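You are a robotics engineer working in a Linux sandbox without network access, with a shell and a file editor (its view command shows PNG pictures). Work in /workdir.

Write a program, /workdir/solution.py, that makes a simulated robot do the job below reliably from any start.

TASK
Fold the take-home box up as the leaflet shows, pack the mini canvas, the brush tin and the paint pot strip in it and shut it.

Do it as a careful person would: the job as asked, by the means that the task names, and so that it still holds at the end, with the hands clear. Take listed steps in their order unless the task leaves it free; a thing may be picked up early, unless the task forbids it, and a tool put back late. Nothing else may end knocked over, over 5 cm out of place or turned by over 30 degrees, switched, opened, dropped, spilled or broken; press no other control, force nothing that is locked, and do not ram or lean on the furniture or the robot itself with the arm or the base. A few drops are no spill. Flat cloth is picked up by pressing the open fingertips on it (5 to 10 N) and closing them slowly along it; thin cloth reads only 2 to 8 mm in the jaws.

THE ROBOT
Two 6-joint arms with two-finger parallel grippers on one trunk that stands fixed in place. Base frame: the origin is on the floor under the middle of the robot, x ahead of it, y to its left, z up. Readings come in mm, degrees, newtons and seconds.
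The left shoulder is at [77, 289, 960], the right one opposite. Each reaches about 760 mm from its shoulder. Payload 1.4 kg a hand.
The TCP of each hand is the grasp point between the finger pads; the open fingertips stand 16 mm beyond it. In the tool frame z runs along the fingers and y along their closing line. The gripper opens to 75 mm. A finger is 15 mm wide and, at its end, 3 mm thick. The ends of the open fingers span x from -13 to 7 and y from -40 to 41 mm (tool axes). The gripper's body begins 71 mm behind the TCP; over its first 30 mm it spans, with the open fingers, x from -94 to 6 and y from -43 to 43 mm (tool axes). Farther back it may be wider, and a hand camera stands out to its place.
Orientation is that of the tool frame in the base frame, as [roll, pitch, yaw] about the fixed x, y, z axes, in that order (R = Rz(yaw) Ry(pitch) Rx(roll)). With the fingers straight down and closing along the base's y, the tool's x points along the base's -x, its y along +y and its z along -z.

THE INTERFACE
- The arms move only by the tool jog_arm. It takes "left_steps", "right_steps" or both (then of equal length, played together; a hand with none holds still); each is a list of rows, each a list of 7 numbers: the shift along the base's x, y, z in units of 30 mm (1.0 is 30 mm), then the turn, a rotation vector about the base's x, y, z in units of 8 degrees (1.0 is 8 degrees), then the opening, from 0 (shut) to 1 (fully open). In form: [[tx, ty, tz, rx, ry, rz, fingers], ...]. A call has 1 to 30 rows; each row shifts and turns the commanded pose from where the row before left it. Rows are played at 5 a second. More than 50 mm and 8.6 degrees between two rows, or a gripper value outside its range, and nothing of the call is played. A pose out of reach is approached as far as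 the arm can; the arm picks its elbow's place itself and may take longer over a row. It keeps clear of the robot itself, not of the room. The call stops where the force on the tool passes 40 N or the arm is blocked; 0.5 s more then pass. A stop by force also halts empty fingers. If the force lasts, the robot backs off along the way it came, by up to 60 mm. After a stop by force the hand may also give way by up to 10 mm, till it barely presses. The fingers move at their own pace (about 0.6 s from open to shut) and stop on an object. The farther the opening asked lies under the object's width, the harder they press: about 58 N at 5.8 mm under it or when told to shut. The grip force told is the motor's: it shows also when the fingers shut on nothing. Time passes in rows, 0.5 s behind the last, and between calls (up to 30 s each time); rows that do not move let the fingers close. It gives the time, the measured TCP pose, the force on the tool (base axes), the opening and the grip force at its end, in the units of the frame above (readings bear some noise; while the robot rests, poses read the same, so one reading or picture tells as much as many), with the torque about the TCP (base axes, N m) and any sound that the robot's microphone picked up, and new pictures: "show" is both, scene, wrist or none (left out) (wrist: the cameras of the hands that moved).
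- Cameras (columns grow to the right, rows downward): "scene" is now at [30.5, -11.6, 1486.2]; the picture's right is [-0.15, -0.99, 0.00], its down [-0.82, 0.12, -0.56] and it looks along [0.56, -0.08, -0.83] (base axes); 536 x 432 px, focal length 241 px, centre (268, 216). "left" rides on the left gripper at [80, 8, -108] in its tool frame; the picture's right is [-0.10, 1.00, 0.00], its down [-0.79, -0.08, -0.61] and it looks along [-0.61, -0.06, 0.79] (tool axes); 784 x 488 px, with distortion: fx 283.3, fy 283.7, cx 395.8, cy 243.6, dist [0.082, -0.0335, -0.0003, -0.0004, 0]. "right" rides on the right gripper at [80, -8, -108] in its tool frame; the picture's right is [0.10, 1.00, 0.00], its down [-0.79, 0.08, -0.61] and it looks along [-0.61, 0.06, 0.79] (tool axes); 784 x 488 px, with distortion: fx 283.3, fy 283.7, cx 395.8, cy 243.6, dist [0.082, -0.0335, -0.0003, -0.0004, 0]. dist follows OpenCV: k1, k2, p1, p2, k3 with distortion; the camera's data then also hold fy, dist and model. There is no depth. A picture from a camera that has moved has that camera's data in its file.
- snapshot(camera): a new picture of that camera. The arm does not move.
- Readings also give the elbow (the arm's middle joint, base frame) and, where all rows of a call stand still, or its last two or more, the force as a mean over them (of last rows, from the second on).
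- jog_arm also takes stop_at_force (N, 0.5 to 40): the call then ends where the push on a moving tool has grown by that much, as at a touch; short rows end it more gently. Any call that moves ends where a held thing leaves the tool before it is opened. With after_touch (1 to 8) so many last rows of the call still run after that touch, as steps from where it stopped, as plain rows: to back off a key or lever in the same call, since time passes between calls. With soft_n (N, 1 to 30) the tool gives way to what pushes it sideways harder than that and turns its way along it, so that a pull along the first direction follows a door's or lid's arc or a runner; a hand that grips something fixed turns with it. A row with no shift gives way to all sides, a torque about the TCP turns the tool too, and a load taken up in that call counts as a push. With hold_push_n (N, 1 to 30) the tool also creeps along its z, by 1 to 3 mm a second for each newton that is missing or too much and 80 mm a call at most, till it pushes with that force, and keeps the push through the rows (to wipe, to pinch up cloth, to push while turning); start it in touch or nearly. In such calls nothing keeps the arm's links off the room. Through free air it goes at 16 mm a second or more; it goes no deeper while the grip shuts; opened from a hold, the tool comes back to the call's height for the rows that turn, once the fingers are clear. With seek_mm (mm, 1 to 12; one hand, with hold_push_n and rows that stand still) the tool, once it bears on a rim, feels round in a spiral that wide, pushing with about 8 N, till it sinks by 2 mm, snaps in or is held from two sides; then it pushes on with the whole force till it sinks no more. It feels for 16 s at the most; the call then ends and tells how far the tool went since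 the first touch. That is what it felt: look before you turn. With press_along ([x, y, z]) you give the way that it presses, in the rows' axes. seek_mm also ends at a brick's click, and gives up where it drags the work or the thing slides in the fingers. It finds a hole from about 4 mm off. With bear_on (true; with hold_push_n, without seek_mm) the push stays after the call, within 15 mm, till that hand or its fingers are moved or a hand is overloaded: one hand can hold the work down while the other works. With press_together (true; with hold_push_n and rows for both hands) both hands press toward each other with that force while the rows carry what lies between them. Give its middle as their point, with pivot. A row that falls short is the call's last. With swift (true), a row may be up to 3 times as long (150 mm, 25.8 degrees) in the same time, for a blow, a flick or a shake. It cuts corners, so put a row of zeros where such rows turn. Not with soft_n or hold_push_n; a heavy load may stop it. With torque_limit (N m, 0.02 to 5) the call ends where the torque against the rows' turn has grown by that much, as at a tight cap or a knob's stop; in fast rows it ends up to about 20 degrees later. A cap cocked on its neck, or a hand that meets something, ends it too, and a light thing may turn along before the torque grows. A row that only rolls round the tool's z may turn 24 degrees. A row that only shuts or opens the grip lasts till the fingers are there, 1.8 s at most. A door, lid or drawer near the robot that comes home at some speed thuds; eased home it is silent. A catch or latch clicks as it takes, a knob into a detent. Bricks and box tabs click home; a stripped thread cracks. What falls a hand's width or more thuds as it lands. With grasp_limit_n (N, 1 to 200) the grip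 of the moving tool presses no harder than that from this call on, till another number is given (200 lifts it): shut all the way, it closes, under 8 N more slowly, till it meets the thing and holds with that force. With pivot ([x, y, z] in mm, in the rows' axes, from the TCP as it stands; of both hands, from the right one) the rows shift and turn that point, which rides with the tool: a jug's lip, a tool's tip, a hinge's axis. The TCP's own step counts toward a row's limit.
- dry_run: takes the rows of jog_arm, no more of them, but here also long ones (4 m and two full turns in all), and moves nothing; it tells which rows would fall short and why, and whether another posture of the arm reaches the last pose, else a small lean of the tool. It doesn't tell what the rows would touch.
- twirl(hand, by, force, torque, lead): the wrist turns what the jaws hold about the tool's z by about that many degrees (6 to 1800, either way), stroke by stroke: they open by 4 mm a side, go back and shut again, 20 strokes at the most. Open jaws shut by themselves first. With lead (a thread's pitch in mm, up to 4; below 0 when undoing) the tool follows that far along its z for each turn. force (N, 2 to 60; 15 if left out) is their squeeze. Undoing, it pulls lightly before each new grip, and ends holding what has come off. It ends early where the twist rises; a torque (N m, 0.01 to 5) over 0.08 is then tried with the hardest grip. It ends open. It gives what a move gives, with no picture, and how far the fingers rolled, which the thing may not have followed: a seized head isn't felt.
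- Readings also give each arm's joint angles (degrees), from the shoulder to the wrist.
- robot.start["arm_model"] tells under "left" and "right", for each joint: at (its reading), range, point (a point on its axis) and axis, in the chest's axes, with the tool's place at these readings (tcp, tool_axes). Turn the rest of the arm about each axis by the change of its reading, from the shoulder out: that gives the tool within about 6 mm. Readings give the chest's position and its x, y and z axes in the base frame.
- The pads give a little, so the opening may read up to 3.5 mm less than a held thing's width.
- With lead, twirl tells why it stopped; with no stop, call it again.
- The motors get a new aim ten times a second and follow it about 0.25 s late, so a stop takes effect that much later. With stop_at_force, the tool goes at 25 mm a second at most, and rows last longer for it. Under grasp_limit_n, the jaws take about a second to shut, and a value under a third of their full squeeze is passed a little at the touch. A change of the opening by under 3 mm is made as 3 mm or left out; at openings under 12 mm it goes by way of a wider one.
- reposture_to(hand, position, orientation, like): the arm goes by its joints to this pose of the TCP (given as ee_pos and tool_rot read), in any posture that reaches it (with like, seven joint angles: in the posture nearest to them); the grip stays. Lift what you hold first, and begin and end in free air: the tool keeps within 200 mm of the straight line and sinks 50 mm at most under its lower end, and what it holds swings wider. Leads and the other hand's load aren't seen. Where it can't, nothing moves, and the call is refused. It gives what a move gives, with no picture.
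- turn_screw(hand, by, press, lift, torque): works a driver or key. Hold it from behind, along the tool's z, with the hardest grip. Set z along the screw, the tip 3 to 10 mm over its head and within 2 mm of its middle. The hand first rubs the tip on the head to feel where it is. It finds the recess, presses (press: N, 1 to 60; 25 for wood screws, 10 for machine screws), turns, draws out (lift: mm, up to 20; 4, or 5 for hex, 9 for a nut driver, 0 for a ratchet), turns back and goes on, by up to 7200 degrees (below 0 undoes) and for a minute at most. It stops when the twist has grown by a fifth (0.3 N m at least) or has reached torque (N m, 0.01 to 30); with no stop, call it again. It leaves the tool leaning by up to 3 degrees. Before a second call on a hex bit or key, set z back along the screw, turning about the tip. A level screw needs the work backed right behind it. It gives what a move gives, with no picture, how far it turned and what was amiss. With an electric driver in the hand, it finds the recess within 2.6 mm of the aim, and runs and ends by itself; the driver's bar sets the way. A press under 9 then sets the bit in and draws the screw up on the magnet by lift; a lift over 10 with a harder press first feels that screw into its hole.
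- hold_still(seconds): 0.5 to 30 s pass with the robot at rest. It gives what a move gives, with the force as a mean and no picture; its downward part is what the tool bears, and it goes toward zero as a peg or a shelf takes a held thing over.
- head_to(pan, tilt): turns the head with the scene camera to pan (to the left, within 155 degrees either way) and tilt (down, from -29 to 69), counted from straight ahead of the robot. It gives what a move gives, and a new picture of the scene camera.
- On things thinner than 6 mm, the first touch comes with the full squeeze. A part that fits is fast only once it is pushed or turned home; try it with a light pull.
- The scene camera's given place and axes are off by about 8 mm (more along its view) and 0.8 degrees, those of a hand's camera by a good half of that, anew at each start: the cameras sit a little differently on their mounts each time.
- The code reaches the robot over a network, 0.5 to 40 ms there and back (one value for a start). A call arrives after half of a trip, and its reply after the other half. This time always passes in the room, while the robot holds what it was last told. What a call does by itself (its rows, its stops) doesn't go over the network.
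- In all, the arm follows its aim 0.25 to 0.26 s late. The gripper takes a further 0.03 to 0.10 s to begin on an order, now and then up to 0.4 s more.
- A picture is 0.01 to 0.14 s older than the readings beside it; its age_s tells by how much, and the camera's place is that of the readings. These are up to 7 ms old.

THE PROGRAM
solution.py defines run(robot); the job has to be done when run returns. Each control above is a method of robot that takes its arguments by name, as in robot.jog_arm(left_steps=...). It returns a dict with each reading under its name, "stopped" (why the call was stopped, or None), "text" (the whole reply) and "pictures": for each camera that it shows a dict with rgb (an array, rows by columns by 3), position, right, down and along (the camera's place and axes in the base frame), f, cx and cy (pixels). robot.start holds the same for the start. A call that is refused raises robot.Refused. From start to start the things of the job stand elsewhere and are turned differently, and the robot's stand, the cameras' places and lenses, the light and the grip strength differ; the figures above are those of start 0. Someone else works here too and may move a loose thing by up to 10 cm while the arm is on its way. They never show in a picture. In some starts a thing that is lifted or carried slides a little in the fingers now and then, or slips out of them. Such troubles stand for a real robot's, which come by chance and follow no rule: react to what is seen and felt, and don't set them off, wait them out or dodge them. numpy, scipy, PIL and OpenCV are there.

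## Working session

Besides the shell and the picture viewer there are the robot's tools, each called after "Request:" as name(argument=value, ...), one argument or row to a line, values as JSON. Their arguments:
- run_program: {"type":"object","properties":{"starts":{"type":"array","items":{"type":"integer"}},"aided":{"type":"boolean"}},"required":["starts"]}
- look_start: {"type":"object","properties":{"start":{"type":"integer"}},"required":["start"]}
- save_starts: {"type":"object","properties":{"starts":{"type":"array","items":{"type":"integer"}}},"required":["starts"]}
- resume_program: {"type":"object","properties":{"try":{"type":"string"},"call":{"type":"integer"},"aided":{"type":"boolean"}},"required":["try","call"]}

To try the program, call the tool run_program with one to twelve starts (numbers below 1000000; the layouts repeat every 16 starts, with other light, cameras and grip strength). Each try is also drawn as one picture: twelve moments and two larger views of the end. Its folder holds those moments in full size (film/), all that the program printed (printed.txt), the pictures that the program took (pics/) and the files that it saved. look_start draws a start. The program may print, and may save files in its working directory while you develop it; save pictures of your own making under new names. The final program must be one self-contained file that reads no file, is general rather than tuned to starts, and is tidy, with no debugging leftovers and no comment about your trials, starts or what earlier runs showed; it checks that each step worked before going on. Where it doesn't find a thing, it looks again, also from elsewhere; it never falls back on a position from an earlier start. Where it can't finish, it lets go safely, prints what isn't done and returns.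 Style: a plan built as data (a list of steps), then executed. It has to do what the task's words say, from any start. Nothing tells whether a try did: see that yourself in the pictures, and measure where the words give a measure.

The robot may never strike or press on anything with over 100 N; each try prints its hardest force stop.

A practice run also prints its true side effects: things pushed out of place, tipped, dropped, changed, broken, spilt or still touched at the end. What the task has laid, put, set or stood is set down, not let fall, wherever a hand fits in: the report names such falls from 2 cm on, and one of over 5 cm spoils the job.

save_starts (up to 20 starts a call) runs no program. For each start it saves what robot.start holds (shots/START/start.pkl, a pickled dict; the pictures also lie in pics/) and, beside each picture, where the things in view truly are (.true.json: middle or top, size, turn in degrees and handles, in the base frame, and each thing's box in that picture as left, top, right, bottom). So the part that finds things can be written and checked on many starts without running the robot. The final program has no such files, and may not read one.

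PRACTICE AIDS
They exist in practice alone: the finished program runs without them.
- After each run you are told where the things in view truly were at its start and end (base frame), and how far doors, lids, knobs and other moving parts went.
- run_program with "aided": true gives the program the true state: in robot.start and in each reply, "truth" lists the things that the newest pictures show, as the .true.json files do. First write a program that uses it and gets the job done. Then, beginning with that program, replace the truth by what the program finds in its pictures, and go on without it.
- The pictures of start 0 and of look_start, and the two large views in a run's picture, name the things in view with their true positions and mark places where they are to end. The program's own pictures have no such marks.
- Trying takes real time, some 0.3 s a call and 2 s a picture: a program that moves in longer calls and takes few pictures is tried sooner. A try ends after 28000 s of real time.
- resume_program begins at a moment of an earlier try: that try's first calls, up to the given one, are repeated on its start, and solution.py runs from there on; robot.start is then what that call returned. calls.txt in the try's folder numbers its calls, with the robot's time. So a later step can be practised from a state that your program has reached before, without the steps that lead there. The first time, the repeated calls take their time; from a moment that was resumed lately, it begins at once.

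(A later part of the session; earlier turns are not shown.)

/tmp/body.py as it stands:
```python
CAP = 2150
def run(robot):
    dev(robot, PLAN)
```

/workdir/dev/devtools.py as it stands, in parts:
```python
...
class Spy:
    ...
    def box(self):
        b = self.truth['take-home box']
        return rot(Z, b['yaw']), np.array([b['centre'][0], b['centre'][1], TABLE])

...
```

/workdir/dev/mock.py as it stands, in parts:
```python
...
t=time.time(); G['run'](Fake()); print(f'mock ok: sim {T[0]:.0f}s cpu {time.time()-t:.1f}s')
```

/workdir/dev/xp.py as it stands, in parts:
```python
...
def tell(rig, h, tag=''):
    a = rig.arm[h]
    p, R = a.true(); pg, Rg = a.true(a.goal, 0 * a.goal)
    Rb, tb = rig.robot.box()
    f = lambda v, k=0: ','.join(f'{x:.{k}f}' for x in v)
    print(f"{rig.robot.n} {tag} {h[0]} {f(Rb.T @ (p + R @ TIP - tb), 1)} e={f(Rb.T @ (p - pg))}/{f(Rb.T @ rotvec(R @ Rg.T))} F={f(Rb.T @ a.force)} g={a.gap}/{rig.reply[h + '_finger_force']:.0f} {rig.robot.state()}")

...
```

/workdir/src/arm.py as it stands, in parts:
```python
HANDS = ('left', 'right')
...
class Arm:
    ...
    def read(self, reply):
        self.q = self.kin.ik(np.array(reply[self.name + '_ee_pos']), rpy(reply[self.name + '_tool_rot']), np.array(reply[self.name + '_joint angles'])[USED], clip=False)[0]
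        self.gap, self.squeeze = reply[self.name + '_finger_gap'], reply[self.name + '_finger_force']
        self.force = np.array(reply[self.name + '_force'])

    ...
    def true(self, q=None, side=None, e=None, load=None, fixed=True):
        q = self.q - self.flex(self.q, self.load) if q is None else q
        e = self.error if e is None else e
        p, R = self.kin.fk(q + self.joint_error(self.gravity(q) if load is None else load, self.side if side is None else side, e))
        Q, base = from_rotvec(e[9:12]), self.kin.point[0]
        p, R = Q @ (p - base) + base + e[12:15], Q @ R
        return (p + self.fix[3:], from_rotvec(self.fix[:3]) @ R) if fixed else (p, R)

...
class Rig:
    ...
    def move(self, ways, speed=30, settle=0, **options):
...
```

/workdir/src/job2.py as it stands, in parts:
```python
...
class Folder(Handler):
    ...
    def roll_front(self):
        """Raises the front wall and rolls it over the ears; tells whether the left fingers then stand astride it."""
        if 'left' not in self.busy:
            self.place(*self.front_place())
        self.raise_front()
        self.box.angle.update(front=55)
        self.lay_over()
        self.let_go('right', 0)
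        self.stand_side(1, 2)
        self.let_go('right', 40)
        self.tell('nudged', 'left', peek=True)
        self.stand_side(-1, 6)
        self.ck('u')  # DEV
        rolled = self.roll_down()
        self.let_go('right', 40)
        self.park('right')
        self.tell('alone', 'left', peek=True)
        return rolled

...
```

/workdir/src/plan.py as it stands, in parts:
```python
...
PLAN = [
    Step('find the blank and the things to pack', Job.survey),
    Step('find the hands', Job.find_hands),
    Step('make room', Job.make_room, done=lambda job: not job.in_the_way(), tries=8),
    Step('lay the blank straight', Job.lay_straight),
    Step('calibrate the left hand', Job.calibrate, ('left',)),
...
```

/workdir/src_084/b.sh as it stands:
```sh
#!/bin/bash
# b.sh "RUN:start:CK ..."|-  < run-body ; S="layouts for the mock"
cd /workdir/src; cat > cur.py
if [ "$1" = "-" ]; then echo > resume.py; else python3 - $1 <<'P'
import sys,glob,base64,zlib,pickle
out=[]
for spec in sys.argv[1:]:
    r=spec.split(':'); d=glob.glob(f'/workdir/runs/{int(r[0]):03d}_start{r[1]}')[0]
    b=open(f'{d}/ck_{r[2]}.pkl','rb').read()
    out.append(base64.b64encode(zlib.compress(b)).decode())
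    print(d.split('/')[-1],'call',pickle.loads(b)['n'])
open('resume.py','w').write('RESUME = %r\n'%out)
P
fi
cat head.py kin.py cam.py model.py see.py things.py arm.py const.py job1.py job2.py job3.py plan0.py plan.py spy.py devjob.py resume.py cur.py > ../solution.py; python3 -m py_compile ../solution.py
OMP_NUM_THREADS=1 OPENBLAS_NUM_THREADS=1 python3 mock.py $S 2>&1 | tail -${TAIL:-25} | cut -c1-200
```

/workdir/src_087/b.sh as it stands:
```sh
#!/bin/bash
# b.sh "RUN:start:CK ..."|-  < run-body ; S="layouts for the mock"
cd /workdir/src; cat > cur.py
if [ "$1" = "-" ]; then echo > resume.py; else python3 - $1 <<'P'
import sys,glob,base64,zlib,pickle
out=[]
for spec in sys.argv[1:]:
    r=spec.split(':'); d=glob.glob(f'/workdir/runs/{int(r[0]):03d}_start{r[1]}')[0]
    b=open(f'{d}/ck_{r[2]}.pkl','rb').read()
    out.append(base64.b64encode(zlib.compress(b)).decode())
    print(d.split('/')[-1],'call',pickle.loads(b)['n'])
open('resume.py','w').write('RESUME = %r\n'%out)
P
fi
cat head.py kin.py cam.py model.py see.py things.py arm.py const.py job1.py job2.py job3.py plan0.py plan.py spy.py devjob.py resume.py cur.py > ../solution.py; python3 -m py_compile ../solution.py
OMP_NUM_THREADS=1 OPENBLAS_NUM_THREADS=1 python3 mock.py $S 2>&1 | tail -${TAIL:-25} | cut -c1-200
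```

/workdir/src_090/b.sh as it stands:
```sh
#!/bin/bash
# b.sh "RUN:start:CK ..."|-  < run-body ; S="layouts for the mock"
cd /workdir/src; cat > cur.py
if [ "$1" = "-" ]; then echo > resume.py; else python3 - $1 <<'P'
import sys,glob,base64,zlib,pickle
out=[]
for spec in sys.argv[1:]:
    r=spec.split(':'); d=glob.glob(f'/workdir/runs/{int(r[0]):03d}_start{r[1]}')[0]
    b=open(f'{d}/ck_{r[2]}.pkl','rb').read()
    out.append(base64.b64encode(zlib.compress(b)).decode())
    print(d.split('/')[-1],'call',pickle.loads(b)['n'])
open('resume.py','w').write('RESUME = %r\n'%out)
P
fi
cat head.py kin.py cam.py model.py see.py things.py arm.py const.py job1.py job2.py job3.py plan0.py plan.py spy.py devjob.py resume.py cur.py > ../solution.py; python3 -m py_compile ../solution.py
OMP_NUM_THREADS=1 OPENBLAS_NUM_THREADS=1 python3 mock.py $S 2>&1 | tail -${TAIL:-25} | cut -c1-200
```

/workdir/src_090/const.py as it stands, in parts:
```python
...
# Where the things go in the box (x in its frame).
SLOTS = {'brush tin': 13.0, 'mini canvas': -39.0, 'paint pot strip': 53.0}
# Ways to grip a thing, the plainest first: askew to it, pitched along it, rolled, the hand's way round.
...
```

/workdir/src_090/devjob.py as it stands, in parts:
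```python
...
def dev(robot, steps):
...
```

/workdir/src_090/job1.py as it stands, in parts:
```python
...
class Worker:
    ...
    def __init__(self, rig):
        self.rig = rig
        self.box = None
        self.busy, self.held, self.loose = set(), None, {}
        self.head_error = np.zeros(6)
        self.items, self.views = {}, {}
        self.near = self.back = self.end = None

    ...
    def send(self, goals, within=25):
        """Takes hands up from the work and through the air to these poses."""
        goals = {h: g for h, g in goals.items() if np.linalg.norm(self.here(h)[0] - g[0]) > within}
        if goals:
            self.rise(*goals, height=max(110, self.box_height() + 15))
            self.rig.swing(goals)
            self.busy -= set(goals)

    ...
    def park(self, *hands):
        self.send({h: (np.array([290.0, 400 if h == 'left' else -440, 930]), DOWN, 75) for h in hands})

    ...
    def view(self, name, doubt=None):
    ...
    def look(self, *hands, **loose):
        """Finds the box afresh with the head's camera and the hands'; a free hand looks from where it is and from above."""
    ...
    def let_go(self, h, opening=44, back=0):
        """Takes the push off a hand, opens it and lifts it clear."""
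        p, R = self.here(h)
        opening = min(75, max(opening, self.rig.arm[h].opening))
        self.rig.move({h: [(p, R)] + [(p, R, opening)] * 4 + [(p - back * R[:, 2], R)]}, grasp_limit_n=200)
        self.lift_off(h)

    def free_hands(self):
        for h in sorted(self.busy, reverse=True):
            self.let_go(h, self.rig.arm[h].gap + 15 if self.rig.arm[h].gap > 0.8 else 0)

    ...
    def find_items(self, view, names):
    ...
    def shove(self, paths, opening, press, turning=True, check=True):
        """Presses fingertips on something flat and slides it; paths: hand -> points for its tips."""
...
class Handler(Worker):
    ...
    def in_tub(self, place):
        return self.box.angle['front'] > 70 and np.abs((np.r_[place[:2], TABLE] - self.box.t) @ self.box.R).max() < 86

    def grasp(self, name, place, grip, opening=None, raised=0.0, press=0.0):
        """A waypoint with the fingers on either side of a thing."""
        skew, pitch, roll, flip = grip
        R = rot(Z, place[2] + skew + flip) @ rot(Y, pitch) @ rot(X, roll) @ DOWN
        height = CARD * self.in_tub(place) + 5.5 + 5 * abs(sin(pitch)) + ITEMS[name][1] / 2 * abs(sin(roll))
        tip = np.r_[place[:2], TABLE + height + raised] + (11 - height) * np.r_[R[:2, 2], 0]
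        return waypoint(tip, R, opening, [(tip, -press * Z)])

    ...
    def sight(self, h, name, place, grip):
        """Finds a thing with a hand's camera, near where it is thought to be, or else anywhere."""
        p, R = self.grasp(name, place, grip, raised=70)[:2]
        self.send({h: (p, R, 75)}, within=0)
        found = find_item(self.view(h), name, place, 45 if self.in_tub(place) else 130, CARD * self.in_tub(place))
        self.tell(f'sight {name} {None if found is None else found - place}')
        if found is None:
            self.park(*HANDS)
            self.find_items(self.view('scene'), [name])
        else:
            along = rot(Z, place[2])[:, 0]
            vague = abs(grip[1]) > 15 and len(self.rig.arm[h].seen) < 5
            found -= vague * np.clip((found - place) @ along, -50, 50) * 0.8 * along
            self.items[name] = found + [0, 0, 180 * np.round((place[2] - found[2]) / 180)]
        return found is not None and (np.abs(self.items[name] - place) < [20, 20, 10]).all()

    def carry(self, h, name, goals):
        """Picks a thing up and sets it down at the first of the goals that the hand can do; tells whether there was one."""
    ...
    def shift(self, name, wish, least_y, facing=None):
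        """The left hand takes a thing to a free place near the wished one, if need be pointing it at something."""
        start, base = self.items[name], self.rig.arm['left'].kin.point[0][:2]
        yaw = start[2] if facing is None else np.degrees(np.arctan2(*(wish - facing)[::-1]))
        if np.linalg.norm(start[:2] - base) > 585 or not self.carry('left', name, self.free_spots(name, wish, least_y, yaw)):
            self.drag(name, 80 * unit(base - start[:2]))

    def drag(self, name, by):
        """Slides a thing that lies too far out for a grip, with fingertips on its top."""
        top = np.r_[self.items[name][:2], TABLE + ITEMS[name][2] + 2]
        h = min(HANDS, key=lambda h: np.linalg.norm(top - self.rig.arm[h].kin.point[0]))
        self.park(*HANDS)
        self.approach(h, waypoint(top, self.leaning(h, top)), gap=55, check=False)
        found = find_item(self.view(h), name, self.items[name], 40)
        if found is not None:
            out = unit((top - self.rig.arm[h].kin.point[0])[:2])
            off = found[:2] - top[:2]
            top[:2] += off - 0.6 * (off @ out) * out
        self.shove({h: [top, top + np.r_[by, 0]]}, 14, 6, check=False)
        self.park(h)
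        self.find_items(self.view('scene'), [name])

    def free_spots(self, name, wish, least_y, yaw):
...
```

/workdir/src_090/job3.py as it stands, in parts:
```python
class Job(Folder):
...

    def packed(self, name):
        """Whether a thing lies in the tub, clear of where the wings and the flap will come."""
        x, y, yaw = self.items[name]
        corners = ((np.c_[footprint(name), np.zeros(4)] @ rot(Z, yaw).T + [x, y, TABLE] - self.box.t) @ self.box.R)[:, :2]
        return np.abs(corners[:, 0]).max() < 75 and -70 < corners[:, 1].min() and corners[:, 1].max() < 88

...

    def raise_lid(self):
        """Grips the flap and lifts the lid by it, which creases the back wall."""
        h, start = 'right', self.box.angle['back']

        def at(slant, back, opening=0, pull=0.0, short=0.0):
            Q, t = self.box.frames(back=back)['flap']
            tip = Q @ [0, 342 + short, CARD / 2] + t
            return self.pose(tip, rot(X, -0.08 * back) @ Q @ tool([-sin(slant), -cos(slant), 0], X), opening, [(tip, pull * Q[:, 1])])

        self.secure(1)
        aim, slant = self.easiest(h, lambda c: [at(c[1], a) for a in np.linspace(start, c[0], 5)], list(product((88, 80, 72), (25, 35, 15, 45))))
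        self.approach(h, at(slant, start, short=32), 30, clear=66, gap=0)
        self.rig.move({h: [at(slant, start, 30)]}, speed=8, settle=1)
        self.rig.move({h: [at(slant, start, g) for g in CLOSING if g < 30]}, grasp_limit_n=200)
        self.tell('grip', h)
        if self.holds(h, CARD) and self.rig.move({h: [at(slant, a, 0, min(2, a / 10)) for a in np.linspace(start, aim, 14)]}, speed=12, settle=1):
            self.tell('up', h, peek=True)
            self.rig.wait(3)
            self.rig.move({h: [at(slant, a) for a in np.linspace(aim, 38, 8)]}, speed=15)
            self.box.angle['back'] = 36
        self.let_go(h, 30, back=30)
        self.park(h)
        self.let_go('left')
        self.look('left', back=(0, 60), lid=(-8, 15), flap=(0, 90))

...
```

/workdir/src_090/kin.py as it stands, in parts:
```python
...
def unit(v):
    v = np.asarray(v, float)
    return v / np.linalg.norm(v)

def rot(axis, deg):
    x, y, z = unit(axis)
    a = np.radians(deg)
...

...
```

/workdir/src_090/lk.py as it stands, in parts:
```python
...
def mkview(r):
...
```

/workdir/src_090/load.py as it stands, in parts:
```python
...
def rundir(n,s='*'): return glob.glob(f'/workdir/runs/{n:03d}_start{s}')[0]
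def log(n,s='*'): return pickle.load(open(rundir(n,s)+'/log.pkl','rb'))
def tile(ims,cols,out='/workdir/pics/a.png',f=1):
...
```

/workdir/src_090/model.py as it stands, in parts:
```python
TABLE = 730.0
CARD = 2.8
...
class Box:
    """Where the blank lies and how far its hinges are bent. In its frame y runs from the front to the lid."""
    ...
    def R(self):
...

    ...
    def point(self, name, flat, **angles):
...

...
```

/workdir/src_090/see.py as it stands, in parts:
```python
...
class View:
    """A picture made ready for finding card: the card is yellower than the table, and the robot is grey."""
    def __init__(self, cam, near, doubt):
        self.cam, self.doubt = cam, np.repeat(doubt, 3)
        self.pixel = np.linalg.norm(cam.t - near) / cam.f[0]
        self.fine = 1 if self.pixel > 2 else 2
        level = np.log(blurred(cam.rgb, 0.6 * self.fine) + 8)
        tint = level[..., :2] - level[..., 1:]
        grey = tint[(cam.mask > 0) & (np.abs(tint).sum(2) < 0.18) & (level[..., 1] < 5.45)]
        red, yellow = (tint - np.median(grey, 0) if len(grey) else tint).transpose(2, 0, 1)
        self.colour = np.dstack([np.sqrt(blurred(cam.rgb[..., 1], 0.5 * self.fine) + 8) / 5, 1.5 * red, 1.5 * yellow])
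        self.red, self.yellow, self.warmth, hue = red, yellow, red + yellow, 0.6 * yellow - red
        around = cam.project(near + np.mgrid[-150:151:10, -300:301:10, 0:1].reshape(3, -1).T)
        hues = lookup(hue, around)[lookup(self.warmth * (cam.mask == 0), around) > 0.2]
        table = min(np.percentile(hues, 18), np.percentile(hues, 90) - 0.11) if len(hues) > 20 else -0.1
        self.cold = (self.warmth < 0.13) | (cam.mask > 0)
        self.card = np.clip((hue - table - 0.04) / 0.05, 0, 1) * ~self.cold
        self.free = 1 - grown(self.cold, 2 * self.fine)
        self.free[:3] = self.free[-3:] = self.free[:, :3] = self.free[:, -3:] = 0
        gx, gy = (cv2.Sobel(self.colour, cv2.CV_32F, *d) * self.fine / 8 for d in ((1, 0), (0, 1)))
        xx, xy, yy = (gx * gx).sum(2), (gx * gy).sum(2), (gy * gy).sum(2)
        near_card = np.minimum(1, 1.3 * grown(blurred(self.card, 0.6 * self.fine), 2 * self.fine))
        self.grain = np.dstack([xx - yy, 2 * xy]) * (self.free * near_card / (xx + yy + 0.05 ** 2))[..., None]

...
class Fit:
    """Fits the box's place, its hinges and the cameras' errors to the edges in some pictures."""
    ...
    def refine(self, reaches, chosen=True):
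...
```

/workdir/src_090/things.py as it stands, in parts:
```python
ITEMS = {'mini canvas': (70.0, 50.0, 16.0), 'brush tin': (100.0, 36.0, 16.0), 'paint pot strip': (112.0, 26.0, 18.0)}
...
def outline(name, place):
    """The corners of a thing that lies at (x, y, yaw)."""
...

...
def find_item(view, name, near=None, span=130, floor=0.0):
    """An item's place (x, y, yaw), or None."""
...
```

```bash
cd /workdir/src; python3 - <<'E'
def sub(f,a,b,n=1):
    s=open(f).read(); assert s.count(a)==n,(f,a,s.count(a)); open(f,'w').write(s.replace(a,b))
sub('see.py',"        self.cold =","        table = min(table, -0.085) if self.fine > 1 else table\n        self.cold =")
sub('const.py',"SLOTS = {'brush tin': 13.0, 'mini canvas': -39.0, 'paint pot strip': 53.0}","SLOTS = {'brush tin': 10.0, 'mini canvas': -40.0, 'paint pot strip': 51.0}")
# drag
sub('job1.py','''        """Slides a thing that lies too far out for a grip, with fingertips on its top."""
        top = np.r_[self.items[name][:2], TABLE + ITEMS[name][2] + 2]
        h = min(HANDS, key=lambda h: np.linalg.norm(top - self.rig.arm[h].kin.point[0]))
''','''        """Slides a thing that lies too far out for a grip; the fingertips aim at its far part, since they take it along from behind it too."""
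        start = self.items[name]
        top = np.r_[start[:2], TABLE + ITEMS[name][2] + 2]
        h = min(HANDS, key=lambda h: np.linalg.norm(top - self.rig.arm[h].kin.point[0]))
        out, beyond = unit((top - self.rig.arm[h].kin.point[0])[:2]), (16, 32, 4, 44)[self.misses % 4]
''')
sub('job1.py','''        found = find_item(self.view(h), name, self.items[name], 40)
        if found is not None:
            out = unit((top - self.rig.arm[h].kin.point[0])[:2])
            off = found[:2] - top[:2]
            top[:2] += off - 0.6 * (off @ out) * out
        self.shove({h: [top, top + np.r_[by, 0]]}, 14, 6, check=False)
        self.park(h)
        self.find_items(self.view('scene'), [name])
''','''        found = find_item(self.view(h), name, start, 40)
        if found is not None:
            off = found[:2] - top[:2]
            top[:2] += off - 0.6 * (off @ out) * out
        self.shove({h: [top + np.r_[beyond * out, 0], top + np.r_[by, 0]]}, 14, 6, check=False)
        self.park(h)
        self.find_items(self.view('scene'), [name])
        self.misses += np.linalg.norm((self.items[name] - start)[:2]) < 15
        self.tell(f'dragged {h} {beyond}', item=name)
''')
sub('job1.py',"        self.items, self.views = {}, {}\n","        self.items, self.views, self.misses = {}, {}, 0\n")
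# sight
sub('job1.py','''        p, R = self.grasp(name, place, grip, raised=70)[:2]
        self.send({h: (p, R, 75)}, within=0)
        found = find_item(self.view(h), name, place, 45 if self.in_tub(place) else 130, CARD * self.in_tub(place))
''','''        over = {h: (*self.grasp(name, place, grip, raised=70)[:2], 75)}
        if self.in_tub(place):
            self.look(h)
            found = find_item(self.view(h), name, place, 60, CARD)
        else:
            self.send(over, within=0)
            found = find_item(self.view(h), name, place)
''')
E
grep -n "self.views" *.py; sed -n '/def sight/,/def shift/p' job1.py
```

```text
job1.py:26:        self.items, self.views, self.misses = {}, {}, 0
job1.py:102:        self.views[name] = View(cam, np.array([450, -100, TABLE]) if self.box is None else self.box.t, doubt)
job1.py:103:        return self.views[name]
see.py:146:        self.box, self.views = box, views
see.py:158:        for k, view in enumerate(self.views):
see.py:162:        view, box = self.views[k], self.box
see.py:184:            parts = [self.rows(k, chosen, reach) for k in range(len(self.views))]
see.py:197:        parts = [self.rows(k, on_panels([name]) & ~EDGE_FOLD, 2) for k in range(len(self.views))]
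see.py:203:        self.box.angle.update(search_angles(self.box, self.views, {name: (low, high)}, 1.0 if name in ('back', 'lid') else 2.5))
    def sight(self, h, name, place, grip):
        """Finds a thing with a hand's camera, near where it is thought to be, or else anywhere."""
        over = {h: (*self.grasp(name, place, grip, raised=70)[:2], 75)}
        if self.in_tub(place):
            self.look(h)
            found = find_item(self.view(h), name, place, 60, CARD)
        else:
            self.send(over, within=0)
            found = find_item(self.view(h), name, place)
        self.tell(f'sight {name} {None if found is None else found - place}')
        if found is None:
            self.park(*HANDS)
            self.find_items(self.view('scene'), [name])
        else:
            along = rot(Z, place[2])[:, 0]
            vague = abs(grip[1]) > 15 and len(self.rig.arm[h].seen) < 5
            found -= vague * np.clip((found - place) @ along, -50, 50) * 0.8 * along
            self.items[name] = found + [0, 0, 180 * np.round((place[2] - found[2]) / 180)]
        return found is not None and (np.abs(self.items[name] - place) < [20, 20, 10]).all()

    def carry(self, h, name, goals):
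        """Picks a thing up and sets it down at the first of the goals that the hand can do; tells whether there was one."""
        for _ in range(4):
            found = self.find_grip(h, name, goals)
            if found is None:
                return False
            self.park(*set(HANDS) - {h})
            if any(self.in_tub(place) for place in (self.items[name], found[1])):
                self.look(h)
            if self.sight(h, name, self.items[name], found[0]):
                break
        else:
            raise Trouble(f'the {name} is not where it seems')
        (grip, goal), start = found, self.items[name]
        held, opening, over = (0, *grip[1:]), self.span(name, start, grip), 68 if self.in_tub(goal) else 26
        self.tell(f'carry {h} {grip} to {np.round(goal)}', item=name)
        self.busy.add(h)
        self.rig.move({h: [self.grasp(name, start, grip, opening, z) for z in (60, 22)]}, settle=1)
        self.rig.move({h: [self.grasp(name, start, grip)]}, speed=8, settle=1)
        self.rig.move({h: [self.grasp(name, start, grip, 0)] * 10}, grasp_limit_n=25)
        self.tell('grip', h)
        way = [self.grasp(name, start, grip, raised=over), self.grasp(name, goal, held, raised=over)]
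        went = self.holds(h, ITEMS[name][1]) and self.rig.move({h: way[:1]}, speed=12) and self.rig.move({h: way[1:]}, speed=20, settle=1)
        if went and self.holds(h, ITEMS[name][1]):
            self.rig.move({h: [self.grasp(name, goal, held, raised=6)]}, speed=10, settle=1)
            self.rig.move({h: [self.grasp(name, goal, held, press=2)] * 3}, speed=4)
            self.tell('down', h)
            self.items[name], grip = np.array(goal, float), held
        self.let_go(h, self.rig.arm[h].gap + 8)
        self.sight(h, name, self.items[name], grip)
        self.tell('left it', item=name)
        return True

    def shift(self, name, wish, least_y, facing=None):
```

```bash
cd /workdir/src; cat > /tmp/it.py <<'E'
import sys,os; os.chdir('/workdir/src')
exec(open('lk.py').read())
ims=[]
for s in (49,51,52,53,54,55,58):
    L=pickle.load(open(rundir(90,s)+'/looks.pkl','rb')); G=log(90,s)
    for i,r in enumerate(L):
        if r['kind']!='look': continue
        v=L[i+1]
        if v['kind']!='view' or v['name']=='scene': continue
        T={}
        for d in G:
            if d['n']>v['n']: break
            for x in d.get('truth') or []: T[x['name']]=x
        b=T['take-home box']; R=rot(Z,b['yaw'])
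        loc={n:R.T@(np.array(T[n]['centre'])-b['centre']) for n in ITEMS}
        ins=[n for n in ITEMS if np.abs(loc[n][:2]).max()<80 and v['truth']['front']>80]
        if not ins or v['truth']['lid']>50: continue
        view=mkview(v); box=Box(*v['prior']['place'],{**v['prior']['angle']})
        f=Fit(box,[view],(0.1,0.1,0.03)); f.refine((8,6,4,3,2)); view=f.views[0]
        out=[]
        for n in ins:
            place=np.r_[(box.t+box.R@loc[n])[:2],box.place[2]+90]
            g=find_item(view,n,place,60,CARD)
            out.append((n[:5],None if g is None else np.r_[(box.R.T@(np.r_[g[:2],TABLE]-box.t)-loc[n])[:2],(g[2]-box.place[2]-T[n]['yaw']+b['yaw']+90)%180-90].round().tolist()))
        print(s,v['n'],v['name'],out)
        if len(ins)==3 and len(ims)<6 and (not ims or last!=(s,v['name'])): ims.append(view.cam.rgb); last=(s,v['name'])
tile(ims,3,'/tmp/m.png',0.66)
E
time python3 /tmp/it.py
```

```text
49 987 left [('brush', [1.0, -0.0, 1.0])]
49 1010 right [('mini ', [-1.0, -1.0, -1.0]), ('brush', [1.0, -1.0, 1.0])]
49 1034 right [('mini ', [-0.0, -1.0, 1.0]), ('brush', [1.0, -2.0, 1.0]), ('paint', [0.0, -0.0, -0.0])]
49 1042 right [('mini ', [-0.0, -1.0, -1.0]), ('brush', [-0.0, -1.0, 1.0]), ('paint', [-0.0, 0.0, -0.0])]
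49 1050 right [('mini ', [-0.0, -1.0, 1.0]), ('brush', [1.0, -1.0, 1.0]), ('paint', [-0.0, 0.0, -0.0])]
49 1058 right [('mini ', [-0.0, -1.0, -1.0]), ('brush', [1.0, -1.0, 1.0]), ('paint', [-0.0, 0.0, -0.0])]
49 1066 right [('mini ', [-0.0, -1.0, -1.0]), ('brush', [1.0, -2.0, 1.0]), ('paint', [0.0, 0.0, -0.0])]
49 1068 right [('mini ', [-0.0, -1.0, 1.0]), ('brush', [1.0, -2.0, 1.0]), ('paint', [-0.0, 0.0, -0.0])]
49 1076 right [('mini ', [-0.0, -1.0, -1.0]), ('brush', [1.0, -2.0, 1.0]), ('paint', [0.0, 0.0, -0.0])]
49 1084 right [('mini ', [-0.0, -1.0, -1.0]), ('brush', [1.0, -1.0, 1.0]), ('paint', [0.0, 0.0, -0.0])]
49 1092 right [('mini ', [-0.0, -1.0, -1.0]), ('brush', [1.0, -1.0, 1.0]), ('paint', [-0.0, 0.0, -0.0])]
49 1100 right [('mini ', [-0.0, -1.0, 1.0]), ('brush', [1.0, -1.0, 1.0]), ('paint', [0.0, -0.0, -0.0])]
49 1102 right [('mini ', [-0.0, -1.0, 1.0]), ('brush', [1.0, -1.0, 1.0]), ('paint', [0.0, 0.0, -0.0])]
49 1110 right [('mini ', [-0.0, -1.0, -1.0]), ('brush', [1.0, -1.0, 1.0]), ('paint', [0.0, 1.0, -0.0])]
49 1118 right [('mini ', [-0.0, -1.0, 1.0]), ('brush', [-0.0, -1.0, 1.0]), ('paint', [0.0, 1.0, -0.0])]
49 1126 right [('mini ', [-0.0, -1.0, -1.0]), ('brush', [1.0, -1.0, 1.0]), ('paint', [1.0, -0.0, -0.0])]
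49 1134 right [('mini ', [-0.0, -1.0, -1.0]), ('brush', [1.0, -1.0, 1.0]), ('paint', [0.0, 1.0, -0.0])]
49 1136 right [('mini ', [-0.0, -1.0, -1.0]), ('brush', [1.0, -2.0, 1.0]), ('paint', [-0.0, -0.0, -0.0])]
49 1144 right [('mini ', [-0.0, -1.0, 1.0]), ('brush', [1.0, -2.0, 1.0]), ('paint', [-0.0, -0.0, -0.0])]
49 1152 right [('mini ', [-0.0, -1.0, -1.0]), ('brush', [-0.0, -1.0, 1.0]), ('paint', [-0.0, -0.0, -0.0])]
49 1160 right [('mini ', [-0.0, -1.0, -1.0]), ('brush', [1.0, -1.0, 1.0]), ('paint', [0.0, -0.0, -0.0])]
49 1168 right [('mini ', [-0.0, -1.0, -1.0]), ('brush', [1.0, -1.0, 1.0]), ('paint', [0.0, 0.0, -0.0])]
51 723 right [('brush', [2.0, -1.0, -1.0])]
51 746 left [('mini ', [-0.0, 0.0, 1.0]), ('brush', [1.0, -1.0, -0.0])]
51 795 left [('mini ', [-2.0, 8.0, 3.0]), ('brush', None), ('paint', None)]
52 803 left [('brush', [1.0, -2.0, 1.0])]
52 828 right [('mini ', [1.0, -2.0, -2.0]), ('brush', [1.0, -1.0, 1.0])]
52 842 right [('mini ', [1.0, -2.0, -0.0]), ('brush', [2.0, -1.0, 1.0])]
52 844 right [('mini ', [1.0, -3.0, 2.0]), ('brush', [2.0, -2.0, 1.0])]
52 849 right [('mini ', [1.0, -2.0, -0.0]), ('brush', [2.0, -2.0, 1.0])]
52 896 left [('mini ', [0.0, 1.0, -0.0]), ('brush', [1.0, 6.0, -0.0]), ('paint', [-0.0, 10.0, -0.0])]
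53 749 left [('brush', [2.0, -1.0, 2.0])]
53 765 left [('brush', [2.0, -1.0, 2.0])]
53 786 left [('mini ', [1.0, -1.0, -0.0]), ('brush', [2.0, -1.0, 1.0])]
53 836 left [('mini ', [-1.0, 10.0, 2.0]), ('brush', [1.0, 7.0, 1.0]), ('paint', None)]
54 654 right [('brush', [2.0, -0.0, -1.0])]
54 677 left [('mini ', [2.0, -1.0, -0.0]), ('brush', [1.0, -1.0, -0.0])]
54 729 left [('mini ', [-2.0, 9.0, 2.0]), ('brush', None), ('paint', [0.0, 7.0, 1.0])]
55 856 left [('brush', [2.0, -2.0, 0.0])]
55 879 right [('mini ', [1.0, -1.0, -1.0]), ('brush', [2.0, -2.0, 0.0])]
55 929 left [('mini ', [1.0, 12.0, 0.0]), ('brush', [2.0, 11.0, 1.0]), ('paint', [2.0, 20.0, -1.0])]
58 727 right [('brush', [2.0, -2.0, -0.0])]
58 748 right [('mini ', [-0.0, -1.0, -1.0]), ('brush', [1.0, -1.0, -0.0])]
58 793 left [('mini ', [-2.0, 12.0, 6.0]), ('brush', None), ('paint', None)]
real	0m18.347s
user	0m15.596s
sys	0m1.481s
```

View /tmp/m.png

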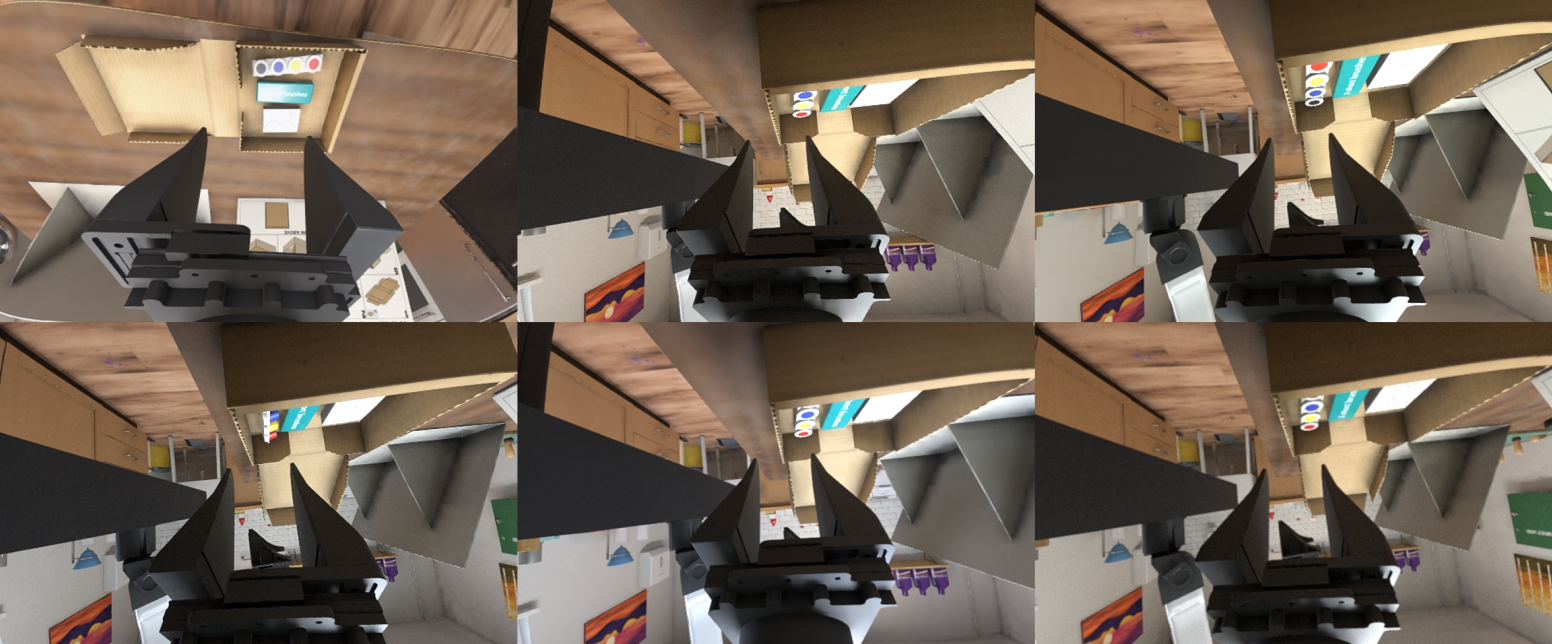

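```bash
cd /workdir/src; python3 - <<'E'
def sub(f,a,b,n=1):
    s=open(f).read(); assert s.count(a)==n,(f,a,s.count(a)); open(f,'w').write(s.replace(a,b))
sub('job1.py','''        over = {h: (*self.grasp(name, place, grip, raised=70)[:2], 75)}
        if self.in_tub(place):
            self.look(h)
            found = find_item(self.view(h), name, place, 60, CARD)
        else:
            self.send(over, within=0)
            found = find_item(self.view(h), name, place)
''','''        if self.in_tub(place):
            self.look(h)
            found = find_item(self.view(h), name, place, 60, CARD)
        else:
            self.send({h: self.grasp(name, place, grip, 75, raised=70)}, within=0)
            found = find_item(self.view(h), name, place)
''')
sub('job1.py','''            if any(self.in_tub(place) for place in (self.items[name], found[1])):
                self.look(h)
''','''            if self.in_tub(found[1]) and not self.in_tub(self.items[name]):
                self.look(h)
''')
sub('job1.py','''        self.busy.add(h)
        self.rig.move({h: [self.grasp(name, start, grip, opening, z) for z in (60, 22)]}, settle=1)
''','''        self.send({h: self.grasp(name, start, grip, opening, 70)}, within=50)
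        self.busy.add(h)
        self.rig.move({h: [self.grasp(name, start, grip, opening, z) for z in (60, 22)]}, settle=1)
''')
sub('job1.py','''            self.rig.move({h: [self.grasp(name, goal, held, raised=6)]}, speed=10, settle=1)
            self.rig.move({h: [self.grasp(name, goal, held, press=2)] * 3}, speed=4)
            self.tell('down', h)
            self.items[name], grip = np.array(goal, float), held
        self.let_go(h, self.rig.arm[h].gap + 8)
        self.sight(h, name, self.items[name], grip)
        self.tell('left it', item=name)
        return True
''','''            self.items[name], grip = self.set_down(h, name, np.array(goal, float), held), held
        self.let_go(h, self.rig.arm[h].gap + 8)
        self.sight(h, name, self.items[name], grip)
        self.tell('left it', item=name)
        return True

    def set_down(self, h, name, goal, grip):
        """Lowers a thing till it stands; where it lands on its neighbour in the tub, tries nearer to the wall. Gives its place."""
        outward = self.box.R[:, 0] * np.sign((goal - self.box.place)[:2] @ self.box.R[:2, 0])
        for aside in (0, 3, 6):
            place = goal + aside * outward
            low = self.grasp(name, place, grip, press=2)
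            self.rig.move({h: [self.grasp(name, place, grip, raised=z) for z in (24, 6)]}, speed=10, settle=1)
            self.rig.move({h: [low] * 3}, speed=4)
            self.tell('down', h)
            if not self.in_tub(goal) or self.rig.arm[h].true()[0][2] < low[0][2] + 6:
                break
        return place
''')
sub('job1.py',"        self.items, self.views, self.misses = {}, {}, 0\n","        self.items, self.misses = {}, 0\n")
sub('job1.py','''        self.views[name] = View(cam, np.array([450, -100, TABLE]) if self.box is None else self.box.t, doubt)
        return self.views[name]
''','''        return View(cam, np.array([450, -100, TABLE]) if self.box is None else self.box.t, doubt)
''')
s=open('job3.py').read()
a=s.index("    def packed(self, name)"); b=s.index("    def raise_lid(self)")
s=s[:a]+'''    def packed(self, name, spare=9):
        """Whether a thing lies in the tub; with nothing to spare, also clear of where the wings and the flap will come."""
        corners = (np.c_[outline(name, self.items[name]) - self.box.t[:2], np.zeros(4)] @ self.box.R)[:, :2]
        return np.abs(corners[:, 0]).max() < 75.5 + spare and -72 - spare < corners[:, 1].min() and corners[:, 1].max() < 88 + spare

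    def pack(self, name):
        """Lays a thing in its slot; if neither hand can do it in one go, the left one brings it nearer first."""
        self.free_hands()
        for _ in range(5):
            x, y, _ = self.box.t + self.box.R @ [SLOTS[name], 14, 0]
            if self.packed(name, 0):
                return
            if not any(self.carry(h, name, [(x, y, self.box.place[2] + turn) for turn in (90, 270)]) for h in ('right', 'left')):
                if self.in_tub(self.items[name]):
                    return
                stage = np.array([max(self.near + 70, 330), self.box.place[1] + 175])
                self.shift(name, stage, stage[1] - 55, self.rig.arm['right'].kin.point[0][:2])

'''+s[b:]
open('job3.py','w').write(s)
E
cat mock.py | sed -n 1,117p; (time S="0 1" TAIL=30 ./b.sh - < /tmp/body.py) 2>&1
```

```text
import os,pickle,sys,time,json,numpy as np
os.makedirs('/tmp/mock',exist_ok=True); os.chdir('/tmp/mock')
def mock(S,verbose):
    G={'__name__':'x'}; exec(compile(open('/workdir/solution.py').read(),'solution.py','exec'),G)
    st=pickle.load(open(f'/workdir/shots/{S}/start.pkl','rb'))
    TR={}
    for cam in ('scene','left','right'): TR.update({t['name']:t for t in json.load(open(f'/workdir/shots/{S}/pics/000_{cam}.true.json'))['things']})
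    T=[0.0]
    class Fake:
        start=st; Refused=Exception
        def __getattr__(self,n):
            def f(**k):
                rows=len(k.get('left_steps') or k.get('right_steps') or [])
                T[0]+=0.2*rows+0.5*(rows>0)+k.get('seconds',0)
                return dict({a:b for a,b in st.items() if a!='truth'},stopped=None,text='time_s',left_finger_force=10,right_finger_force=10)
            return f
    def take(self,reply):
        self.reply=reply
        for a in self.arm.values(): a.q=a.goal+a.flex(a.goal,a.load); a.gap=max(a.opening,2.5); a.squeeze=10
    W=G['Worker']; G['Rig'].take=take; G['Rig'].settle=lambda *a,**k: False
    NEAR={0:364,1:292,2:352,3:225,4:225,5:256,6:192,7:250,8:215,9:292,10:196,11:260,12:264,13:240,14:360,15:240}
    def survey(self):
        self.park('left','right'); b=TR['take-home box']; self.box=G['Box'](*b['centre'][:2],b['yaw']%360)
        self.items={n:np.array([*TR[n]['centre'][:2],TR[n]['yaw']]) for n in G['ITEMS']}
        self.near=NEAR[S]; self.back=self.near+365; self.end=b['centre'][1]+600
    def look(self,*hands,**k): self.box.angle.update(self.fast()); self.watch(*[h for h in hands if h not in self.busy])
    def reg(self,h,*a,**k): self.rig.arm[h].seen=self.rig.arm[h].seen or [0]; return True
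    class V: cam=type('C',(),dict(rgb=np.zeros((488,784,3),np.uint8)))
    W.survey,W.look,W.register=survey,look,reg
    W.view=lambda *a,**k: V; W.find_items=W.confirm=lambda *a,**k: None; W.holds=lambda *a: True
    W.tell=lambda self,tag,*a,**k: verbose and tag.startswith(('stroke','rolled')) and print('  ',tag)
    G['Rig'].picture=lambda *a: V.cam
    G['find_item']=lambda view,name,near,*a: np.array(near,float)
    W.lay_straight=lambda self: self.place(self.station()[0],G['WORK_Y'],self.station()[1])
    J=G['Job']
    def after(name,fn):
        f=getattr(J,name)
        def g(self,*a): f(self,*a); fn(self,*a)
        g.__name__=name; setattr(J,name,g)
    def gl(self,h,**l):
        for n in l: a=self.box.angle[n]=39 if l[n][0]<30 else 67 if l[n][0]<50 else 77; return a
    W.glance=gl
    pass

    sh=J.shove
    def shove(self,paths,*a,**k):
        sh(self,paths,*a,**k)
        if k.get('check') is False:
            n=min(self.items,key=lambda n: np.linalg.norm(self.items[n][:2]-list(paths.values())[0][0][:2])); self.items[n][:2]=list(paths.values())[0][-1][:2]; print('   shoved',n)
    J.shove=shove
    after('tuck',lambda self,n,rest: self.box.angle.update({n:rest-(10 if self.box.angle['front']<70 else 0)}))
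    after('bend_top',lambda self: self.box.angle.update(top=46))
    after('raise_front',lambda self: self.box.angle.update(front=90))
    after('bear_down',lambda self: setattr(self.rig,'clicks',2))
    G['find_tips']=G['Arm'].refit=lambda *a: None
    G['PLAN'][:]=[s._replace(action=getattr(G['Job'],{'survey':'survey'}.get(s.action.__name__,s.action.__name__))) for s in G['PLAN']]
    G['Spy'].ckpt=lambda *a,**k: None; G['Spy'].save=lambda s: None; G['Spy'].state=lambda *s: ''
    G['MOCK']=True
    BOX={'body':([-94,-43,-150],[6,43,-71]),'cam':([62,-22,-126],[98,22,-92]),'wrist':([-84,-40,-270],[-4,40,-150]),'fing':([-64,-23,-71],[7,23,-45])}
    JOB=[]; WORST={}
    init=W.__init__
    def ini(self,*a): init(self,*a); JOB.append(self)
    W.__init__=ini
    def pts(lo,hi,n=4): return np.stack(np.meshgrid(*[np.linspace(a,b,n) for a,b in zip(lo,hi)]),-1).reshape(-1,3)
    def dist(P,lo,hi): return np.linalg.norm(np.maximum(0,np.maximum(lo-P,P-hi)),axis=1).min()
    def note(k,d):
        if d<10:
            import inspect
            f=sys._getframe(); names=[]
            while f and f.f_code.co_name!='perform':
                if f.f_code.co_filename=='solution.py': names.append(f.f_code.co_name)
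                f=f.f_back
            k=k+('/'.join(names[::-1][1:4]),)
        if d<WORST.get(k,1e9): WORST[k]=d
    play=G['Rig'].play
    def pl(self,paths,**k):
        j=JOB[0]; O={}
        if j.box is None or os.environ.get('FAST'): return play(self,paths,**k)
        for name,(R,t) in j.box.world_frames().items():
            poly=np.array(G['PANELS'][name][3],float)
            P=np.concatenate([np.linspace(a,b,10) for a,b in zip(poly,np.roll(poly,-1,0))])
            O[name]=np.c_[P,np.full(len(P),1.4)]@R.T+t
        n=max(len(p) for p in paths.values())
        for i in list(range(0,n,3))+[n-1]:
            S_={}
            for h,a in self.arm.items():
                q,g=(paths[h][min(i,len(paths[h])-1)][:2]) if h in paths else (a.goal,a.opening)
                S_[h]=(*a.true(q,0*q),g)
            for h in paths:
                p,R,g=S_[h]; po,Ro,_=S_['left' if h=='right' else 'right']
                for part,(lo,hi) in BOX.items():
                    lo,hi=np.array(lo,float),np.array(hi,float)
                    if part=='fing': lo[1]-=g/2; hi[1]+=g/2
                    Wp=pts(lo,hi)@R.T+p
                    note((h[0],part,'table'),Wp[:,2].min()-730)
                    note((h[0],part,'BACK'),np.maximum(j.back+0.3*(Wp[:,2]-730)-Wp[:,0],Wp[:,2]-1000).min()-10)
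                    if Wp[:,2].min()<990:
                        for name,P in O.items(): note((h[0],part,name),dist((P-p)@R,lo,hi)+6)
                    if np.linalg.norm(p-po)<400:
                        for o,(l2,h2) in BOX.items(): note((h[0],part,'other-'+o),dist((Wp-po)@Ro,np.array(l2),np.array(h2))-15)
        return play(self,paths,**k)
    G['Rig'].play=pl
    def report(step):
        w=sorted((d,k) for k,d in WORST.items() if d<10)[:3]; WORST.clear()
        if w: print('  near:',step.what[:28],[(' '.join(k),round(d)) for d,k in w])
    G['AFTER']=report
    import io,contextlib
    t=time.time(); text=io.StringIO()
    with contextlib.redirect_stdout(text): G['run'](Fake())
    L=[l for l in text.getvalue().split('\n') if l and not l.startswith('END') and not l.startswith('==')]
    L=[l for i,l in enumerate(L) if l not in L[:i]]
    return '\n'.join(L+[f'mock {S}: sim {T[0]:.0f}s cpu {time.time()-t:.1f}s'])
if __name__=='__main__':
    from multiprocessing import Pool
    os.environ['OMP_NUM_THREADS']='1'
    S=[int(a) for a in sys.argv[1:]] or [3]
    print('\n'.join(Pool(2).starmap(mock,[(s,bool(os.environ.get('V'))) for s in S])))
   shoved brush tin
  near: turn the far front ear in [('r cam other-body turn_panel/move', 5)]
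  near: fold the front wall up and r [('r body other-wrist roll_front/park/send', 5), ('r body other-body roll_front/let_go/lift_off', 6), ('l body inner iron/move', 6)]
  near: shut the lid [('r fing flap swing_lid/move', 6)]
mock 0: sim 1321s cpu 45.6s
  near: turn the far front ear in [('r cam other-body turn_panel/move', 5), ('r cam other-body turn_panel/approach/go', 5)]
  near: fold the front wall up and r [('r body other-wrist roll_front/park/send', 5), ('r body other-body roll_front/let_go/lift_off', 5), ('l body inner iron/move', 6)]
  near: shut the lid [('r fing flap swing_lid/move', 6)]
mock 1: sim 1150s cpu 39.9s

real	0m46.451s
user	1m25.194s
sys	0m0.228s
```

```bash
cd /workdir/src; python3 - <<'E'
def sub(f,a,b,n=1):
    s=open(f).read(); assert s.count(a)==n,(f,a,s.count(a)); open(f,'w').write(s.replace(a,b))
sub('job2.py',"""        self.let_go('right', 40)
        self.park('right')
        self.tell('alone'""","""        self.let_go('right', 40, back=50)
        self.park('right')
        self.tell('alone'""")
E
cat > /tmp/body1.py <<'E'
CAP = 115
def run(robot):
    dev(robot, PLAN[:3])
E
FAST=1 S="0" TAIL=30 ./b.sh - < /tmp/body1.py
```

```text
   shoved brush tin
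mock 0: sim 120s cpu 1.9s
```

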